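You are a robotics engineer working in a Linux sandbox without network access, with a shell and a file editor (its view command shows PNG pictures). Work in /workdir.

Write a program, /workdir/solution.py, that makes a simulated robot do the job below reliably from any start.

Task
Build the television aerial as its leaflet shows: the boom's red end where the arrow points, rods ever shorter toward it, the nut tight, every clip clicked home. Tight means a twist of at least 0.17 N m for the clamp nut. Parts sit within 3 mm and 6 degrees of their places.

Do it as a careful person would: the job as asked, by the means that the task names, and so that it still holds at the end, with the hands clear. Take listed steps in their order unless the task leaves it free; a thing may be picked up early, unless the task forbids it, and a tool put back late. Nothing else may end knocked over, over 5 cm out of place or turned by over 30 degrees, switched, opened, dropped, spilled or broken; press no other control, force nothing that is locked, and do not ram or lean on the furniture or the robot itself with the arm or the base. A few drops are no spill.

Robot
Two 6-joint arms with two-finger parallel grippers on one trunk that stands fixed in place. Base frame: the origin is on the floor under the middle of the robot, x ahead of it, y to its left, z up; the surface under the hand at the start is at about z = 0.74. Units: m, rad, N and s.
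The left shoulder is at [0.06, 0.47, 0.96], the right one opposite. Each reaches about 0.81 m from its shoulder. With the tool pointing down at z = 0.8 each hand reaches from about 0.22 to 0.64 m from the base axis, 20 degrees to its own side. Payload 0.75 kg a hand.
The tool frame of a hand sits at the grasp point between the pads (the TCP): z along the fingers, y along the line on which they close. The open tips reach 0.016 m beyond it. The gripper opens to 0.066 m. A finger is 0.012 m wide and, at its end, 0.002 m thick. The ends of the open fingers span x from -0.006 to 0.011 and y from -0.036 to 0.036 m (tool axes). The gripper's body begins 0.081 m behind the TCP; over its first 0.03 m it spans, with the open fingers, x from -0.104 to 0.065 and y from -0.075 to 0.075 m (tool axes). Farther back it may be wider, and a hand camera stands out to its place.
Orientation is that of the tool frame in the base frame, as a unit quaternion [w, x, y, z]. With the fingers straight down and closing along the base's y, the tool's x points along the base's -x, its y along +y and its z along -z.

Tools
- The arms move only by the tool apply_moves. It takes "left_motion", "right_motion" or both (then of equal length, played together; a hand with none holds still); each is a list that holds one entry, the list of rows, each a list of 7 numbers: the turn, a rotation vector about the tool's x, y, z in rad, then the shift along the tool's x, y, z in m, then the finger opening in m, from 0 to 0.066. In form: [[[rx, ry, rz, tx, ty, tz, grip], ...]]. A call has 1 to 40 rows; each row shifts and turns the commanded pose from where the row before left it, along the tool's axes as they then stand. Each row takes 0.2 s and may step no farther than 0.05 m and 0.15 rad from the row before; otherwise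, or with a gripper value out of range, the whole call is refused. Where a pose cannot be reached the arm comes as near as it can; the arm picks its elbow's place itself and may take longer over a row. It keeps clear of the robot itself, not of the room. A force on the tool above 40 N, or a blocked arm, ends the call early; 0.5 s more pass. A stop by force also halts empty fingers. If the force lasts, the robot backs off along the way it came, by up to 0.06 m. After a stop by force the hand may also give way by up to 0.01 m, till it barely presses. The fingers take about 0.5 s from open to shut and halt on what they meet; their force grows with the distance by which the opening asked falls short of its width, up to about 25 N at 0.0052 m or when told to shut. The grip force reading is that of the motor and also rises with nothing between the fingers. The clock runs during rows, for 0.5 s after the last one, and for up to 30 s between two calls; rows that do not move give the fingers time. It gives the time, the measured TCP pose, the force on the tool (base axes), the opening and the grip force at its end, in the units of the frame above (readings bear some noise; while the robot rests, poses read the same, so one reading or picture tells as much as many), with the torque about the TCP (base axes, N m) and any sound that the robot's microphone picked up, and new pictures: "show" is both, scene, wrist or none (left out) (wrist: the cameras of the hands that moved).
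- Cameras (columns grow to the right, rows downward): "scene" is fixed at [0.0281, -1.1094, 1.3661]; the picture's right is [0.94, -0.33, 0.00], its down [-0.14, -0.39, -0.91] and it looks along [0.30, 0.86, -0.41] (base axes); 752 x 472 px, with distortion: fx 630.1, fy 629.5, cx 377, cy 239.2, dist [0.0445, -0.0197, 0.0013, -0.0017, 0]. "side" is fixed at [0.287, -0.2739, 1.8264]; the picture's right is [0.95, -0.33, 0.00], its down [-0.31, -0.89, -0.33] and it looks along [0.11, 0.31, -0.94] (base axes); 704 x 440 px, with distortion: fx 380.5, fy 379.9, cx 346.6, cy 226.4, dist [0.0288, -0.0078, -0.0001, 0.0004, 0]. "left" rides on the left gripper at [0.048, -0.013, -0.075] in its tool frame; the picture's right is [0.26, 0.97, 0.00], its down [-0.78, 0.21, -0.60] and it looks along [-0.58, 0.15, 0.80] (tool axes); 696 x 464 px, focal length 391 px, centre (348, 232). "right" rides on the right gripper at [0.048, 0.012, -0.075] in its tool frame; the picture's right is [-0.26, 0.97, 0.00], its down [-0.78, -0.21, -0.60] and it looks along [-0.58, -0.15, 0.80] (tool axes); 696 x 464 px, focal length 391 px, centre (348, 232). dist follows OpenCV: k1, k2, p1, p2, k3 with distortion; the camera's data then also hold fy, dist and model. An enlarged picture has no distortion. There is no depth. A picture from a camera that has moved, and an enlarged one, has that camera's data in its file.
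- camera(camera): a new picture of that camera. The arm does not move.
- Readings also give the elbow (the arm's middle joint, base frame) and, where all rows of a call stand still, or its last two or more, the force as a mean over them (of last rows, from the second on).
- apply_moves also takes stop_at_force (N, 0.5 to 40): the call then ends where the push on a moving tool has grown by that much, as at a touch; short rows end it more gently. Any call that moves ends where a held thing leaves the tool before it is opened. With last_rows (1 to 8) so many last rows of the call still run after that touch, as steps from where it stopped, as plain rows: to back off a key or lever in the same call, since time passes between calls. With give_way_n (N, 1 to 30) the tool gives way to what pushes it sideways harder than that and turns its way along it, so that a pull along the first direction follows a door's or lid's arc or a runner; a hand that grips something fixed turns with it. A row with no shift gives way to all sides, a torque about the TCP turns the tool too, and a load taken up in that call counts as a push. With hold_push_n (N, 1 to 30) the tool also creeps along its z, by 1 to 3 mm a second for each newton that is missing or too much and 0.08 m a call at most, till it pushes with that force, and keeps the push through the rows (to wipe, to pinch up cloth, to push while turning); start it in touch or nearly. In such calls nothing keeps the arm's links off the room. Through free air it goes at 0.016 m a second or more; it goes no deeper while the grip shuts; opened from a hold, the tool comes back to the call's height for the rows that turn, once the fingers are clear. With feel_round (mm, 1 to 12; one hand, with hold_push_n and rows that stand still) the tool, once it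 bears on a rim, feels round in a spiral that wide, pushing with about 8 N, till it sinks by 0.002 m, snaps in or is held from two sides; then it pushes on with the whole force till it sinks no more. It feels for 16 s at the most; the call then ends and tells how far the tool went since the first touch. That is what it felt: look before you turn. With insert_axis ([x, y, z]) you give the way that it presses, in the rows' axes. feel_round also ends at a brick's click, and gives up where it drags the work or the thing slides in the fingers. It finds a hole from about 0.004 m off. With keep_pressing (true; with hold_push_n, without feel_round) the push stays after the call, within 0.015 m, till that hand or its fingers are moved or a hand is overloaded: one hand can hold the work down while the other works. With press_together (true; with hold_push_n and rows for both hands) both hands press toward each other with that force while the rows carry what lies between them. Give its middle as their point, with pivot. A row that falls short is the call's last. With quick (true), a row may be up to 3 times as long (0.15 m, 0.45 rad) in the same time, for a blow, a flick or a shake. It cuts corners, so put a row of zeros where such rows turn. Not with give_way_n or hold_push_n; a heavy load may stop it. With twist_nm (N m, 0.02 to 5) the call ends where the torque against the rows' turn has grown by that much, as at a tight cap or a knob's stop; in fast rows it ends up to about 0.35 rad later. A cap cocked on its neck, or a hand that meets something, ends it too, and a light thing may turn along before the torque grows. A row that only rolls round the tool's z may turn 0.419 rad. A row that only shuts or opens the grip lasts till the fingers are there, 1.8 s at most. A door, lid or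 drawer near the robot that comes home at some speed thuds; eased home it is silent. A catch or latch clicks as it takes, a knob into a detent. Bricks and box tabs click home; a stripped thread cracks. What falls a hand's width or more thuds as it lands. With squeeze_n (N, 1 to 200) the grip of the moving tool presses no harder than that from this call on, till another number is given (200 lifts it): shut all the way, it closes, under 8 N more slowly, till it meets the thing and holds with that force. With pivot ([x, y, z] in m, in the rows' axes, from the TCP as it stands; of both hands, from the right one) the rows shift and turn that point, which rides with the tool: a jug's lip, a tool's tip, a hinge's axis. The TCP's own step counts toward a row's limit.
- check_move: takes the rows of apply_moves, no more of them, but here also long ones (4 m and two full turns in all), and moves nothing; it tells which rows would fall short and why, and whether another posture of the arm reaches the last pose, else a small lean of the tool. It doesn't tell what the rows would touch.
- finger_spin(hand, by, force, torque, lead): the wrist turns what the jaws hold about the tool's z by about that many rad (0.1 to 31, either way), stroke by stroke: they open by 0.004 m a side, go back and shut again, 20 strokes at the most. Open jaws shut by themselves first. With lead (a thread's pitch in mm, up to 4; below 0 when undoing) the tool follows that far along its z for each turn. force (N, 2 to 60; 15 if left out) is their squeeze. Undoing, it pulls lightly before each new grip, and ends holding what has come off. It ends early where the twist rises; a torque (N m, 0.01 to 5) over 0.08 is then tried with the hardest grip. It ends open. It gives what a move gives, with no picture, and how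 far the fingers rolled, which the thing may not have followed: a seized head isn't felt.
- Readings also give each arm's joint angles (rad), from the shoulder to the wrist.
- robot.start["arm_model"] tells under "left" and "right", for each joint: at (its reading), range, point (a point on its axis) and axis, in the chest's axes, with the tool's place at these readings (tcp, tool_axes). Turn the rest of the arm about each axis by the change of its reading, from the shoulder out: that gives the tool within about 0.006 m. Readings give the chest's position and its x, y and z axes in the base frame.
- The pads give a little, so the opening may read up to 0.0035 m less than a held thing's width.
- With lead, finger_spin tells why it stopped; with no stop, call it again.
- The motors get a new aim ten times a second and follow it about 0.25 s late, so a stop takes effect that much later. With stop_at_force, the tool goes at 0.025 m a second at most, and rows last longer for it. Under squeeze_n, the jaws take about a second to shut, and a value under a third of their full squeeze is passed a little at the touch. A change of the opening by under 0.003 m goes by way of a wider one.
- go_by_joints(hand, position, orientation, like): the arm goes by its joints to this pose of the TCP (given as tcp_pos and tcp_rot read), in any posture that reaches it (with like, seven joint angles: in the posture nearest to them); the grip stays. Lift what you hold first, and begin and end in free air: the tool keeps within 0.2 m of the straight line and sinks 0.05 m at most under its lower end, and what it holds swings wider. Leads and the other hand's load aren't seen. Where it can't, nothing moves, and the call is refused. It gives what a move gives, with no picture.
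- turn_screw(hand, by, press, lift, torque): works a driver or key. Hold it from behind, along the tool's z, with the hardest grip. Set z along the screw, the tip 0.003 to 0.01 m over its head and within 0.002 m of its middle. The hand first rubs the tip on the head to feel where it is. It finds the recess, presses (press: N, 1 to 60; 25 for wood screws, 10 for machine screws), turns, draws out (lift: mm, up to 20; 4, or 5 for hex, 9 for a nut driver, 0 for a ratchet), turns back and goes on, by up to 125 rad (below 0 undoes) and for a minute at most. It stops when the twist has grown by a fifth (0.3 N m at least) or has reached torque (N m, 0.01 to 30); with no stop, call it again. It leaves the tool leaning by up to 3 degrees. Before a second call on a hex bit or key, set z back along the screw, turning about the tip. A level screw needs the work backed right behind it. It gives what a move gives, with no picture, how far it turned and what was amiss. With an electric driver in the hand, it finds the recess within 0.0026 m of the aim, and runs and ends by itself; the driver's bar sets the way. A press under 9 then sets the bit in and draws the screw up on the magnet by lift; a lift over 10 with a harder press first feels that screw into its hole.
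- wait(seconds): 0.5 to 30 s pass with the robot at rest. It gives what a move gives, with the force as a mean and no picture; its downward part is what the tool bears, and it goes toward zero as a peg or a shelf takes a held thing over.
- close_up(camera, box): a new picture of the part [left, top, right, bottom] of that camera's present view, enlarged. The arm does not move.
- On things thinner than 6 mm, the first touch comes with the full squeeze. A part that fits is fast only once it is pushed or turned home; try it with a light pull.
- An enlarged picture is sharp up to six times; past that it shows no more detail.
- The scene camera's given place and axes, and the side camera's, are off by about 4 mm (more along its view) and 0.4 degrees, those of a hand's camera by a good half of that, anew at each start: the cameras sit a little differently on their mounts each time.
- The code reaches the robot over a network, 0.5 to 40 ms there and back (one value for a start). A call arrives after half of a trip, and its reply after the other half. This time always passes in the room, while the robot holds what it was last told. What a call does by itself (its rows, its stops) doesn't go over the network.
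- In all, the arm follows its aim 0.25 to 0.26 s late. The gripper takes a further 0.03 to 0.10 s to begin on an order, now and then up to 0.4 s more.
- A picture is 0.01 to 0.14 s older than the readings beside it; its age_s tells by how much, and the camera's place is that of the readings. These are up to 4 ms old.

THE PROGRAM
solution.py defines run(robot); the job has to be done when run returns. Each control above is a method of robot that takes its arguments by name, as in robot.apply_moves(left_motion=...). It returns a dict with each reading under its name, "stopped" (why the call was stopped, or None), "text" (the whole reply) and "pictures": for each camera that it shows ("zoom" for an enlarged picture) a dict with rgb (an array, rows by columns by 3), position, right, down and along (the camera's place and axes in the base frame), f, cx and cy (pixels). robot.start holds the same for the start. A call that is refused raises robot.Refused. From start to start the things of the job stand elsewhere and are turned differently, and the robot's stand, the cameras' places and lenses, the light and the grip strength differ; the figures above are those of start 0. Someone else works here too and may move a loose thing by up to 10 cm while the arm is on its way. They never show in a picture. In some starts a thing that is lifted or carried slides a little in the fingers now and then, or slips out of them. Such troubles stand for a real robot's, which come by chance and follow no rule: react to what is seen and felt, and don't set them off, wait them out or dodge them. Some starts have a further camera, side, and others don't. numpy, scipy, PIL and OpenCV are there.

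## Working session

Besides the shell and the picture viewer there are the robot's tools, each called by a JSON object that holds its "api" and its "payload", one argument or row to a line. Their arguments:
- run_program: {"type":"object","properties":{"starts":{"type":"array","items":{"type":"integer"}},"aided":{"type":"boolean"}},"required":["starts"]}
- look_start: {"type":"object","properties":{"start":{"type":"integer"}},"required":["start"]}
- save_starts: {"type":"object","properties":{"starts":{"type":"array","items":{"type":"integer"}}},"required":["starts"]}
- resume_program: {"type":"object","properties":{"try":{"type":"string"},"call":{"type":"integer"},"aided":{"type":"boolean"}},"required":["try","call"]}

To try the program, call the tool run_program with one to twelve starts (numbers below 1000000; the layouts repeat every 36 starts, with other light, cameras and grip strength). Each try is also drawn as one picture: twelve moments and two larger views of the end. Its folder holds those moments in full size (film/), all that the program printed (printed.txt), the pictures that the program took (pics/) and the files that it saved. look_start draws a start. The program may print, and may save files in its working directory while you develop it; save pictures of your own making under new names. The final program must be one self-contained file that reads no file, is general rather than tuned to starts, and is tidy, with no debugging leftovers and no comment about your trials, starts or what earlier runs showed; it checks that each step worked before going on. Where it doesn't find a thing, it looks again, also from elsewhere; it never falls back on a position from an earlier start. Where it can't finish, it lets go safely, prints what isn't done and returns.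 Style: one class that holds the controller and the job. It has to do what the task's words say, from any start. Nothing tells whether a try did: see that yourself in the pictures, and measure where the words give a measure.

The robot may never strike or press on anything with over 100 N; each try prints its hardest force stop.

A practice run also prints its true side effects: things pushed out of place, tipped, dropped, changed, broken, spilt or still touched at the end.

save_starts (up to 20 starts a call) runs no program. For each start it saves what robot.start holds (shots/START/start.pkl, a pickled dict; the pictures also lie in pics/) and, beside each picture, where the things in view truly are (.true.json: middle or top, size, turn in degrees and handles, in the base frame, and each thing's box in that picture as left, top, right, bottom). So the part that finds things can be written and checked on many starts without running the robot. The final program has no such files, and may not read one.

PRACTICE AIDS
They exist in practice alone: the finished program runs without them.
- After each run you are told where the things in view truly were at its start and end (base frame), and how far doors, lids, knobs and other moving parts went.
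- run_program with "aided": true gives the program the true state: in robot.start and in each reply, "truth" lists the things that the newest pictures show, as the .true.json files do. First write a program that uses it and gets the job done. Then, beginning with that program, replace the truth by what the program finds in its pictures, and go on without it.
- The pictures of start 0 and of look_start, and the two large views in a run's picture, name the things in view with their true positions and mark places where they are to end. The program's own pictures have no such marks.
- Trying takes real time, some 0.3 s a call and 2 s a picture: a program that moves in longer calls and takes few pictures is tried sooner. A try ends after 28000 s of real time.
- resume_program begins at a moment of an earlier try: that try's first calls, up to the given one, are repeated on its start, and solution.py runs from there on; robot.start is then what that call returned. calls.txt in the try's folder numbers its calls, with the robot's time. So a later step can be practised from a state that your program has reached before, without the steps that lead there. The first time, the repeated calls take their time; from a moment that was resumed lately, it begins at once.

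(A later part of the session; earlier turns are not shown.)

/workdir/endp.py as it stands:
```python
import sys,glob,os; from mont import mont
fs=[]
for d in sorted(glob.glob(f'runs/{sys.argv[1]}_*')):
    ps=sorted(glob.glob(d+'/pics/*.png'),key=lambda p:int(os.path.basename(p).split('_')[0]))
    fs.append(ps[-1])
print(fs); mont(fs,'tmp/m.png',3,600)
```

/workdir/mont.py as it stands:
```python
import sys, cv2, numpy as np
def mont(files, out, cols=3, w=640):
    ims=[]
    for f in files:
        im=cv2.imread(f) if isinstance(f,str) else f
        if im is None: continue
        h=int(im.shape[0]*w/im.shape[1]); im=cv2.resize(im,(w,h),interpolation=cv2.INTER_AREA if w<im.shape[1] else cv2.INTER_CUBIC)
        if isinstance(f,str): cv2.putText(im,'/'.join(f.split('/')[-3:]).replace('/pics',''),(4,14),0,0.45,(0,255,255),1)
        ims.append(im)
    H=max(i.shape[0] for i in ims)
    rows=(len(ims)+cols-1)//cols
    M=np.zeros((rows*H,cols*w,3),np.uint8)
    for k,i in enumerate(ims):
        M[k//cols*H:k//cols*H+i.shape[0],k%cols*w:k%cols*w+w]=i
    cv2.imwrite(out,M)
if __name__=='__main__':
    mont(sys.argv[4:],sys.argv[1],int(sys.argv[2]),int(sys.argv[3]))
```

View /workdir/tmp/m.png

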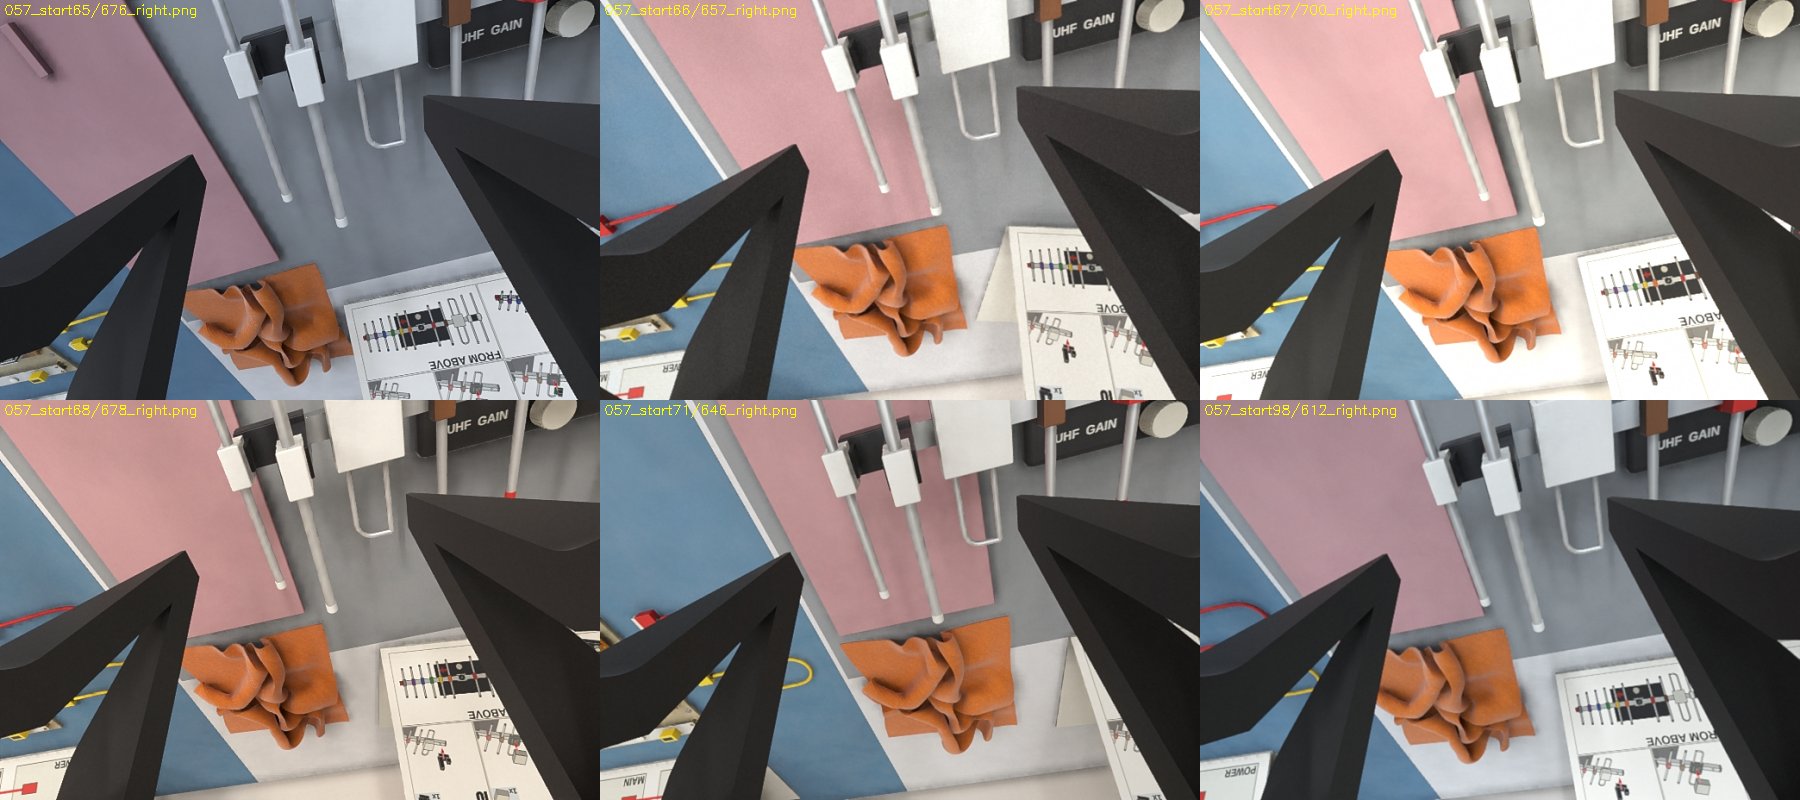

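{"api": "run_program", "payload": {
  "starts": [77,78,80,82,85,87]
}}

```text
start 77: the program ran to its end; ended at 1221 s after 715 calls; force stops 0; side effects: none; picture: runs/058_start77/film.png
truly, at the start (base frame, m): aerial foot middle [0.519, 0.008, 0.784], turned -85.0 degrees; aerial boom middle [0.317, -0.001, 0.763], turned -86.0 degrees; balun board middle [0.503, -0.38, 0.756], turned -137.0 degrees; clamp nut middle [0.373, -0.436, 0.75], turned -3.0 degrees; gain knob middle [0.401, -0.054, 0.748], turned -62.0 degrees; brown director middle [0.52, 0.348, 0.758], turned 0.0 degrees; red director middle [0.4, 0.348, 0.758], turned 0.0 degrees; orange director middle [0.702, 0.391, 0.75], turned 156.0 degrees; yellow director middle [0.356, 0.317, 0.758], turned -174.0 degrees; green director middle [0.48, 0.348, 0.758], turned 0.0 degrees; blue director middle [0.612, 0.226, 0.75], turned 101.0 degrees; purple director middle [0.458, 0.208, 0.75], turned 106.0 degrees; grey director middle [0.44, 0.348, 0.758], turned 0.0 degrees; folded dipole middle [0.598, -0.156, 0.75], turned 77.0 degrees; dipole cover middle [0.413, -0.181, 0.75], turned 116.0 degrees; reflector bracket middle [0.324, -0.375, 0.783], turned -71.0 degrees
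truly, at the end (base frame, m): aerial foot middle [0.424, -0.084, 0.784], turned 92.0 degrees; aerial boom middle [0.424, -0.082, 0.807], turned 92.0 degrees; balun board middle [0.429, -0.222, 0.827], turned 92.0 degrees; clamp nut middle [0.424, -0.084, 0.824], turned 140.0 degrees; gain knob middle [0.464, -0.083, 0.773], turned -55.0 degrees; brown director middle [0.428, -0.177, 0.817], turned 92.0 degrees; red director middle [0.426, -0.132, 0.817], turned 93.0 degrees; orange director middle [0.423, -0.043, 0.817], turned -88.0 degrees; yellow director middle [0.422, -0.01, 0.817], turned 92.0 degrees; green director middle [0.421, 0.023, 0.817], turned 92.0 degrees; blue director middle [0.419, 0.056, 0.817], turned 92.0 degrees; purple director middle [0.418, 0.089, 0.817], turned 92.0 degrees; grey director middle [0.417, 0.122, 0.817], turned -88.0 degrees; folded dipole middle [0.429, -0.223, 0.816], turned 92.0 degrees; dipole cover middle [0.429, -0.223, 0.83], turned 92.0 degrees; reflector bracket middle [0.431, -0.28, 0.842], turned 92.0 degrees
The aerial is built.

start 78: the program ran to its end; ended at 1261 s after 740 calls; force stops 0; side effects: none; picture: runs/058_start78/film.png
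truly, at the start (base frame, m): aerial foot middle [0.543, -0.106, 0.784], turned -22.0 degrees; aerial boom middle [0.313, -0.094, 0.763], turned -85.0 degrees; washer middle [0.335, -0.428, 0.757], turned -90.0 degrees; balun board middle [0.387, -0.535, 0.752], turned -22.0 degrees; clamp nut middle [0.396, -0.305, 0.748], turned -106.0 degrees; gain knob middle [0.466, -0.344, 0.756], turned -40.0 degrees; brown director middle [0.394, 0.153, 0.756], turned 8.0 degrees; red director middle [0.357, 0.355, 0.746], turned -81.0 degrees; orange director middle [0.576, 0.23, 0.758], turned -21.0 degrees; yellow director middle [0.524, 0.087, 0.75], turned 119.0 degrees; green director middle [0.685, 0.193, 0.75], turned -94.0 degrees; blue director middle [0.494, 0.306, 0.758], turned 24.0 degrees; purple director middle [0.647, 0.29, 0.746], turned 171.0 degrees; grey director middle [0.444, 0.251, 0.758], turned 1.0 degrees; folded dipole middle [0.454, -0.543, 0.75], turned 9.0 degrees; dipole cover middle [0.461, -0.283, 0.75], turned 171.0 degrees
truly, at the end (base frame, m): aerial foot middle [0.416, -0.09, 0.784], turned 85.0 degrees; aerial boom middle [0.417, -0.087, 0.807], turned 84.0 degrees; balun board middle [0.402, -0.227, 0.827], turned -96.0 degrees; clamp nut middle [0.416, -0.09, 0.824], turned -2.0 degrees; gain knob middle [0.456, -0.093, 0.773], turned 97.0 degrees; brown director middle [0.407, -0.182, 0.817], turned 84.0 degrees; red director middle [0.412, -0.137, 0.817], turned -95.0 degrees; orange director middle [0.42, -0.049, 0.817], turned 85.0 degrees; yellow director middle [0.424, -0.016, 0.817], turned 85.0 degrees; green director middle [0.427, 0.017, 0.817], turned -96.0 degrees; blue director middle [0.43, 0.05, 0.817], turned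 84.0 degrees; purple director middle [0.433, 0.083, 0.817], turned 84.0 degrees; grey director middle [0.437, 0.116, 0.817], turned 84.0 degrees; folded dipole middle [0.403, -0.228, 0.816], turned 84.0 degrees; dipole cover middle [0.403, -0.228, 0.83], turned 84.0 degrees; reflector bracket middle [0.397, -0.285, 0.842], turned 85.0 degrees
Trouble: the foot is not where it was
Trouble: the green director does not go home
The aerial is built.

start 80: the program ran to its end; ended at 1135 s after 651 calls; force stops 0; side effects: none; picture: runs/058_start80/film.png
truly, at the start (base frame, m): aerial foot middle [0.573, -0.188, 0.784], turned 52.0 degrees; aerial boom middle [0.271, -0.075, 0.747], turned -91.0 degrees; washer middle [0.335, -0.478, 0.757], turned -90.0 degrees; balun board middle [0.671, -0.333, 0.748], turned 173.0 degrees; clamp nut middle [0.304, -0.377, 0.752], turned -3.0 degrees; gain knob middle [0.34, -0.576, 0.752], turned -12.0 degrees; brown director middle [0.519, 0.263, 0.758], turned 121.0 degrees; red director middle [0.388, 0.147, 0.758], turned -59.0 degrees; orange director middle [0.413, 0.009, 0.75], turned 26.0 degrees; yellow director middle [0.354, 0.285, 0.757], turned -166.0 degrees; green director middle [0.562, 0.039, 0.75], turned -166.0 degrees; blue director middle [0.701, 0.21, 0.75], turned 76.0 degrees; purple director middle [0.507, 0.037, 0.75], turned 11.0 degrees; grey director middle [0.637, 0.039, 0.75], turned -178.0 degrees; folded dipole middle [0.409, -0.33, 0.75], turned 173.0 degrees; dipole cover middle [0.488, -0.582, 0.756], turned 35.0 degrees
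truly, at the end (base frame, m): aerial foot middle [0.397, -0.065, 0.784], turned 95.0 degrees; aerial boom middle [0.396, -0.062, 0.807], turned 95.0 degrees; balun board middle [0.409, -0.202, 0.827], turned 95.0 degrees; clamp nut middle [0.397, -0.065, 0.824], turned -136.0 degrees; gain knob middle [0.437, -0.062, 0.773], turned 110.0 degrees; brown director middle [0.404, -0.157, 0.817], turned 95.0 degrees; red director middle [0.4, -0.112, 0.817], turned 95.0 degrees; orange director middle [0.393, -0.023, 0.817], turned -85.0 degrees; yellow director middle [0.39, 0.009, 0.817], turned 95.0 degrees; green director middle [0.388, 0.042, 0.817], turned -85.0 degrees; blue director middle [0.385, 0.075, 0.817], turned 95.0 degrees; purple director middle [0.382, 0.108, 0.817], turned 95.0 degrees; grey director middle [0.379, 0.141, 0.817], turned 95.0 degrees; folded dipole middle [0.408, -0.203, 0.816], turned 95.0 degrees; dipole cover middle [0.408, -0.203, 0.83], turned 94.0 degrees; reflector bracket middle [0.413, -0.26, 0.842], turned 95.0 degrees
The aerial is built.

start 82: the program ran to its end; ended at 1287 s after 688 calls; force stops 0; side effects: none; picture: runs/058_start82/film.png
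truly, at the start (base frame, m): aerial foot middle [0.545, -0.074, 0.784], turned 3.0 degrees; aerial boom middle [0.361, -0.08, 0.757], turned -86.0 degrees; washer middle [0.335, -0.428, 0.757], turned -90.0 degrees; balun board middle [0.482, -0.197, 0.748], turned -44.0 degrees; clamp nut middle [0.456, -0.317, 0.748], turned 94.0 degrees; gain knob middle [0.444, -0.255, 0.748], turned 137.0 degrees; brown director middle [0.495, 0.075, 0.75], turned -139.0 degrees; red director middle [0.592, 0.239, 0.758], turned 1.0 degrees; orange director middle [0.712, 0.237, 0.75], turned 141.0 degrees; yellow director middle [0.318, 0.251, 0.758], turned -1.0 degrees; green director middle [0.478, 0.248, 0.758], turned -1.0 degrees; blue director middle [0.613, 0.35, 0.746], turned -86.0 degrees; purple director middle [0.352, 0.311, 0.758], turned 4.0 degrees; grey director middle [0.402, 0.31, 0.758], turned 17.0 degrees; folded dipole middle [0.5, -0.428, 0.758], turned 0.0 degrees; dipole cover middle [0.4, -0.535, 0.755], turned 5.0 degrees
truly, at the end (base frame, m): aerial foot middle [0.419, -0.136, 0.784], turned 89.0 degrees; aerial boom middle [0.419, -0.133, 0.807], turned 88.0 degrees; balun board middle [0.415, -0.274, 0.827], turned 89.0 degrees; clamp nut middle [0.419, -0.136, 0.824], turned -37.0 degrees; gain knob middle [0.459, -0.137, 0.773], turned 48.0 degrees; brown director middle [0.416, -0.228, 0.817], turned -91.0 degrees; red director middle [0.417, -0.183, 0.817], turned 88.0 degrees; orange director middle [0.42, -0.094, 0.817], turned 89.0 degrees; yellow director middle [0.421, -0.062, 0.817], turned 89.0 degrees; green director middle [0.421, -0.029, 0.817], turned 89.0 degrees; blue director middle [0.422, 0.004, 0.817], turned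 89.0 degrees; purple director middle [0.423, 0.037, 0.817], turned -91.0 degrees; grey director middle [0.424, 0.07, 0.817], turned -92.0 degrees; folded dipole middle [0.415, -0.274, 0.816], turned 89.0 degrees; dipole cover middle [0.415, -0.274, 0.83], turned -92.0 degrees; reflector bracket middle [0.413, -0.331, 0.842], turned 89.0 degrees
Trouble: the balun is not where it was
Trouble: the foot is not where it was
The aerial is built.

start 85: the program ran to its end; ended at 1053 s after 585 calls; force stops 0; side effects: none; picture: runs/058_start85/film.png
truly, at the start (base frame, m): aerial foot middle [0.546, 0.005, 0.784], turned 136.0 degrees; aerial boom middle [0.33, -0.043, 0.763], turned -90.0 degrees; washer middle [0.335, -0.378, 0.757], turned -90.0 degrees; balun board middle [0.288, -0.339, 0.754], turned 178.0 degrees; clamp nut middle [0.397, -0.247, 0.748], turned 99.0 degrees; gain knob middle [0.612, -0.499, 0.748], turned -167.0 degrees; brown director middle [0.569, 0.157, 0.75], turned -95.0 degrees; red director middle [0.4, 0.298, 0.758], turned 0.0 degrees; orange director middle [0.565, 0.36, 0.758], turned 61.0 degrees; yellow director middle [0.32, 0.298, 0.758], turned 0.0 degrees; green director middle [0.48, 0.298, 0.758], turned 0.0 degrees; blue director middle [0.709, 0.211, 0.75], turned -76.0 degrees; purple director middle [0.364, 0.235, 0.758], turned -8.0 degrees; grey director middle [0.44, 0.298, 0.758], turned 0.0 degrees; folded dipole middle [0.524, -0.35, 0.758], turned 175.0 degrees; dipole cover middle [0.325, -0.496, 0.75], turned -176.0 degrees
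truly, at the end (base frame, m): aerial foot middle [0.425, -0.1, 0.784], turned 90.0 degrees; aerial boom middle [0.425, -0.098, 0.807], turned 90.0 degrees; balun board middle [0.425, -0.238, 0.827], turned -90.0 degrees; clamp nut middle [0.425, -0.1, 0.824], turned -19.0 degrees; gain knob middle [0.465, -0.1, 0.773], turned -116.0 degrees; brown director middle [0.425, -0.193, 0.817], turned -89.0 degrees; red director middle [0.425, -0.148, 0.817], turned -90.0 degrees; orange director middle [0.425, -0.059, 0.817], turned -90.0 degrees; yellow director middle [0.425, -0.026, 0.817], turned -89.0 degrees; green director middle [0.424, 0.007, 0.817], turned 90.0 degrees; blue director middle [0.424, 0.04, 0.817], turned 90.0 degrees; purple director middle [0.424, 0.073, 0.817], turned -90.0 degrees; grey director middle [0.424, 0.106, 0.817], turned -90.0 degrees; folded dipole middle [0.426, -0.239, 0.816], turned 90.0 degrees; dipole cover middle [0.426, -0.239, 0.83], turned -90.0 degrees; reflector bracket middle [0.426, -0.296, 0.842], turned 90.0 degrees
The aerial is built.

start 87: the program ran to its end; ended at 1194 s after 674 calls; force stops 0; side effects: none; picture: runs/058_start87/film.png
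truly, at the start (base frame, m): aerial foot middle [0.546, -0.011, 0.784], turned -69.0 degrees; aerial boom middle [0.368, -0.024, 0.751], turned 88.0 degrees; washer middle [0.341, -0.335, 0.757], turned -89.0 degrees; balun board middle [0.379, -0.313, 0.756], turned -14.0 degrees; clamp nut middle [0.413, 0.004, 0.748], turned 24.0 degrees; gain knob middle [0.578, -0.191, 0.748], turned -169.0 degrees; brown director middle [0.362, 0.446, 0.75], turned -90.0 degrees; red director middle [0.4, 0.348, 0.758], turned 0.0 degrees; orange director middle [0.692, 0.242, 0.75], turned -86.0 degrees; yellow director middle [0.32, 0.348, 0.758], turned 0.0 degrees; green director middle [0.371, 0.351, 0.758], turned 179.0 degrees; blue director middle [0.695, 0.326, 0.75], turned 125.0 degrees; purple director middle [0.509, 0.368, 0.758], turned -1.0 degrees; grey director middle [0.463, 0.205, 0.75], turned -93.0 degrees; folded dipole middle [0.518, -0.345, 0.758], turned 3.0 degrees; dipole cover middle [0.397, -0.42, 0.758], turned 39.0 degrees
truly, at the end (base frame, m): aerial foot middle [0.43, -0.101, 0.784], turned 90.0 degrees; aerial boom middle [0.43, -0.099, 0.807], turned 90.0 degrees; balun board middle [0.431, -0.24, 0.827], turned -90.0 degrees; clamp nut middle [0.43, -0.101, 0.824], turned 120.0 degrees; gain knob middle [0.47, -0.101, 0.773], turned 178.0 degrees; brown director middle [0.43, -0.194, 0.817], turned 91.0 degrees; red director middle [0.43, -0.149, 0.817], turned -90.0 degrees; orange director middle [0.429, -0.06, 0.817], turned 91.0 degrees; yellow director middle [0.429, -0.027, 0.817], turned -89.0 degrees; green director middle [0.429, 0.006, 0.817], turned 90.0 degrees; blue director middle [0.429, 0.039, 0.817], turned -90.0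 degrees; purple director middle [0.428, 0.072, 0.817], turned 90.0 degrees; grey director middle [0.428, 0.105, 0.817], turned 90.0 degrees; folded dipole middle [0.431, -0.24, 0.816], turned 91.0 degrees; dipole cover middle [0.431, -0.24, 0.83], turned -90.0 degrees; reflector bracket middle [0.431, -0.297, 0.842], turned 91.0 degrees
Trouble: the foot is not where it was
The aerial is built.
```

```bash
cd /workdir; python3 endp.py 058
```

```text
['runs/058_start77/pics/768_right.png', 'runs/058_start78/pics/793_right.png', 'runs/058_start80/pics/702_right.png', 'runs/058_start82/pics/739_right.png', 'runs/058_start85/pics/634_right.png', 'runs/058_start87/pics/728_right.png']
```

View /workdir/tmp/m.png

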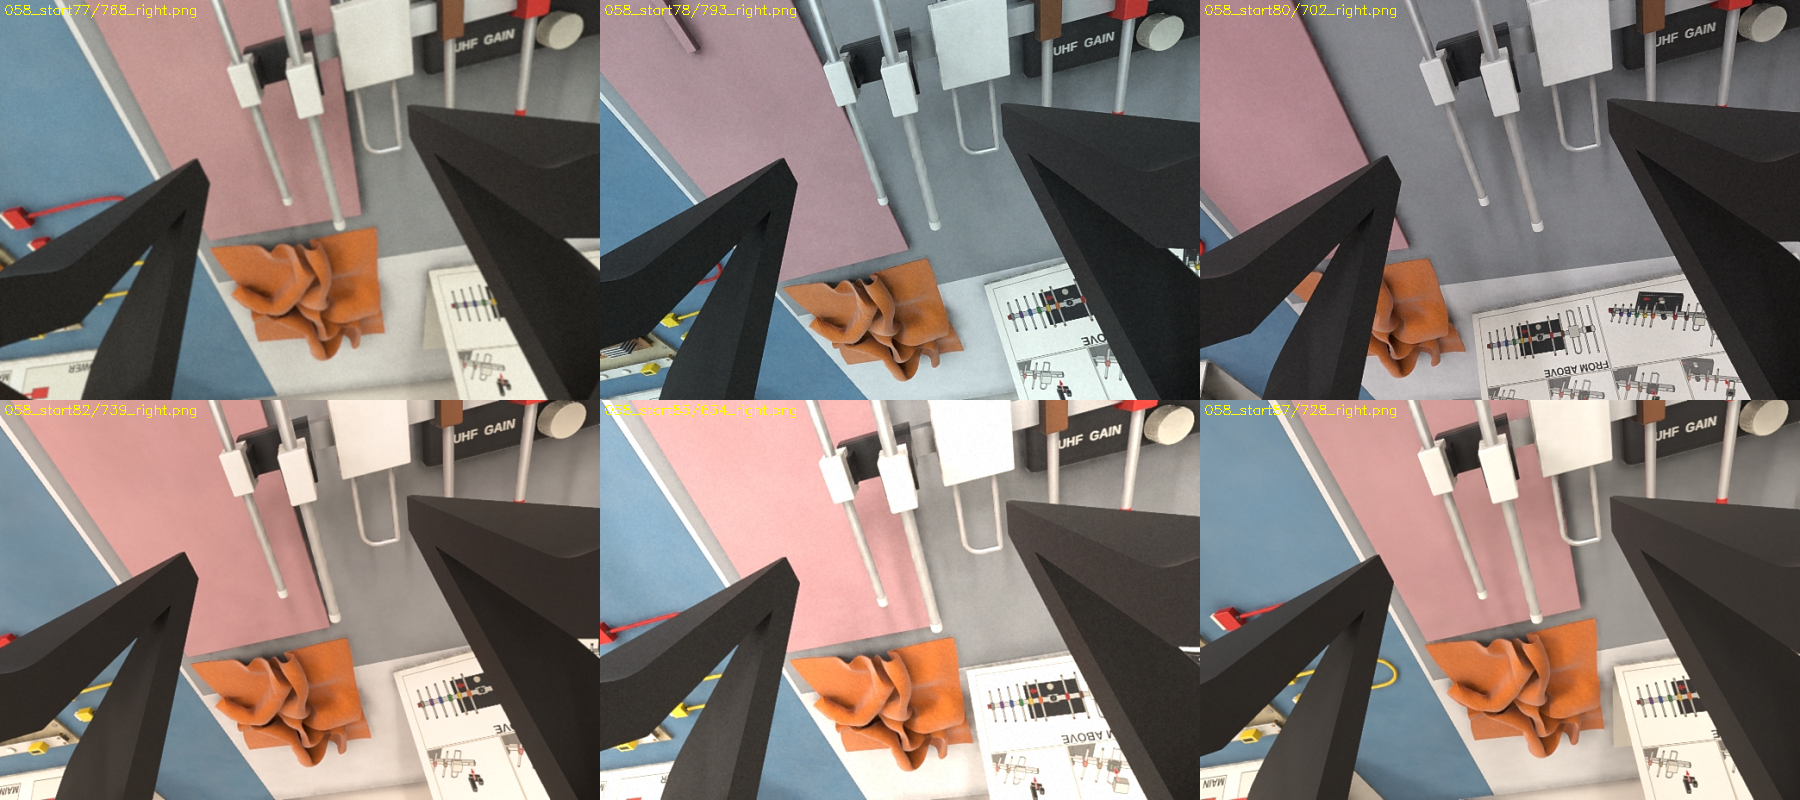

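```bash
cd /workdir && cmp solution.py tmp/solution_0930.py && cmp solution.py runs/058_start77/solution.py && cmp solution.py runs/057_start98/solution.py && echo identical; grep -c "^class " solution.py; grep -n "open(\|pickle\|truth\|self.say\|self.note\|self.save\|print(" solution.py; tail -8 solution.py; cat runs/05[78]_*/printed.txt | sort | uniq -c; sed -n '/# -* planning/,/# -* handling/p' solution.py | grep -A3 '"""' | grep '"""\|^ *[A-Z].*\.$' | cut -c1-130
```

```text
identical
1
2295:                print("Trouble:", trouble)
2311:        print("Not done: " + ", ".join(undone) if undone else "The aerial is built.")
                    break
        self.attempt(self.withdraw, 3)
        undone = [words for words, _ in self.undone()]
        print("Not done: " + ", ".join(undone) if undone else "The aerial is built.")


def run(robot):
    AerialBuilder(robot).build()
     12 The aerial is built.
      1 Trouble: the arm was stopped: stopped in row 2 (left hand): the held thing left the tool; the commanded pose is now the measured one
      1 Trouble: the balun is not where it was
      1 Trouble: the blue director has slipped out of the fingers
      5 Trouble: the foot is not where it was
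      1 Trouble: the green director does not go home
      1 Trouble: the grey director lies another way round
        """How awkward it is to hold a part at each pose with each grip; infinite where that cannot be done."""
        """The cheapest of these grips that have a finite cost, with that cost."""
        """The grips with which the arms can reach a part where it is. Failures make like and awkward ones dearer.
        Over the rib the fingers must close square to it, or they lift the mat too."""
        """What it costs if the hand, on its way in to a pose, comes near the leaflet or the neighbour's things."""
        """What the lack of room costs the hand around a thing of this width, and the opening that suits best."""
        """What the lack of room costs when a part is gripped where it is, and the best opening to come in with."""
        """The best grip and goal for which the hand is clear at both ends, given their other costs, if any.
        What a goal costs beyond that may be told by a function of its number."""
        """The best way to take a part straight to one of its seats, if any."""
        """The best way to grip a part where it is, if any."""
        """The pose of a part that stands at the origin with these axes, or is tipped from there over an edge."""
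        """Free spots with a level floor for a part at rest, and a cost for how hemmed in each is."""
        """What the hand's lean costs with each grip, for a part on a floor this high; infinite if it cannot be."""
        """How to set down a part from this pose: upright, or from upside down on one of its sides."""
        """What it costs with each grip to set down a part more upright than it is at this pose."""
        """A hopeful guess at what it costs to bring a part to its seat, from resting at each of these spots."""
        """A guess at the cost of a part that will have to be set down once more on its way."""
        """Lets the planning see the parts at these poses."""
        """What it costs to bring a part to its seat, straight or by way of another place."""
        """The best way to set a part down where it can be taken to its seat from, if any.
        It can be kept out of cells on the floor and in the air, and be placed with a view to the future."""
        """Makes a part's pose agree with the floor that it lies on."""
        """A loose part that hems this one in, and the plan that moves it away."""
        """The next step toward a part's seat, as the part to move and its plan.
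        It goes straight there if that is easy enough, else to a better place on the bench."""
        """How far the foot's plate is from a thing, at each of these level poses."""
        """Whether the foot closes in on a thing along each of these paths."""
        """How poor a site to build at each pose of the foot is.
        The arrow points left, and the foot is as far left as the right hand still gets over knob and nut."""
        """The good sites to build at, the best first, and their costs."""
        """The best slide of the foot to one of the sites, or to where that is easier from, if any."""
        """The parts that lie on the bench, the largest first."""
        """Where a part should not lie: in the foot's way, or under what will have been built when its turn comes."""
        """Whether what is built before it will make a part hard to get at."""
        """The next step in bringing the foot to a site and clearing that: a part and its plan, or none when done."""
```

```bash
cd /workdir && python3 - <<'E'
import glob,os
from mont import mont
fs=[sorted(glob.glob(d+'/film/*.png'))[-1] for d in sorted(glob.glob('runs/05[78]_*'))]
mont(fs,'tmp/m.png',4,470)
E
```

```text
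(no output)
```

View /workdir/tmp/m.png

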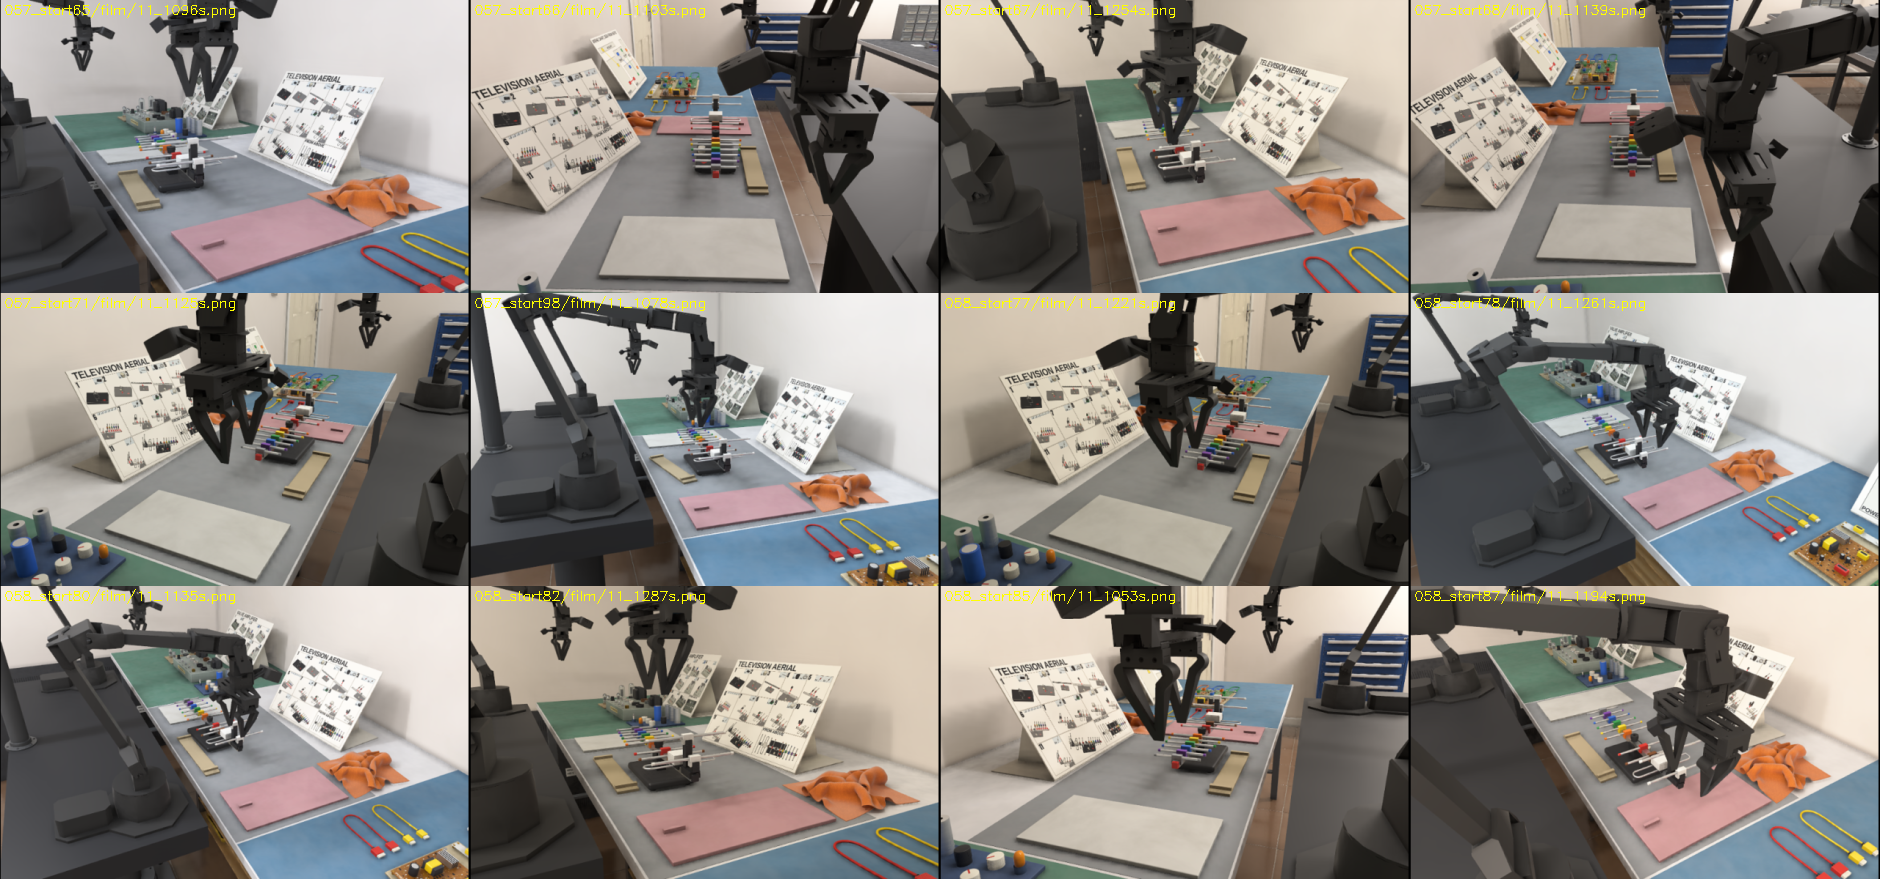

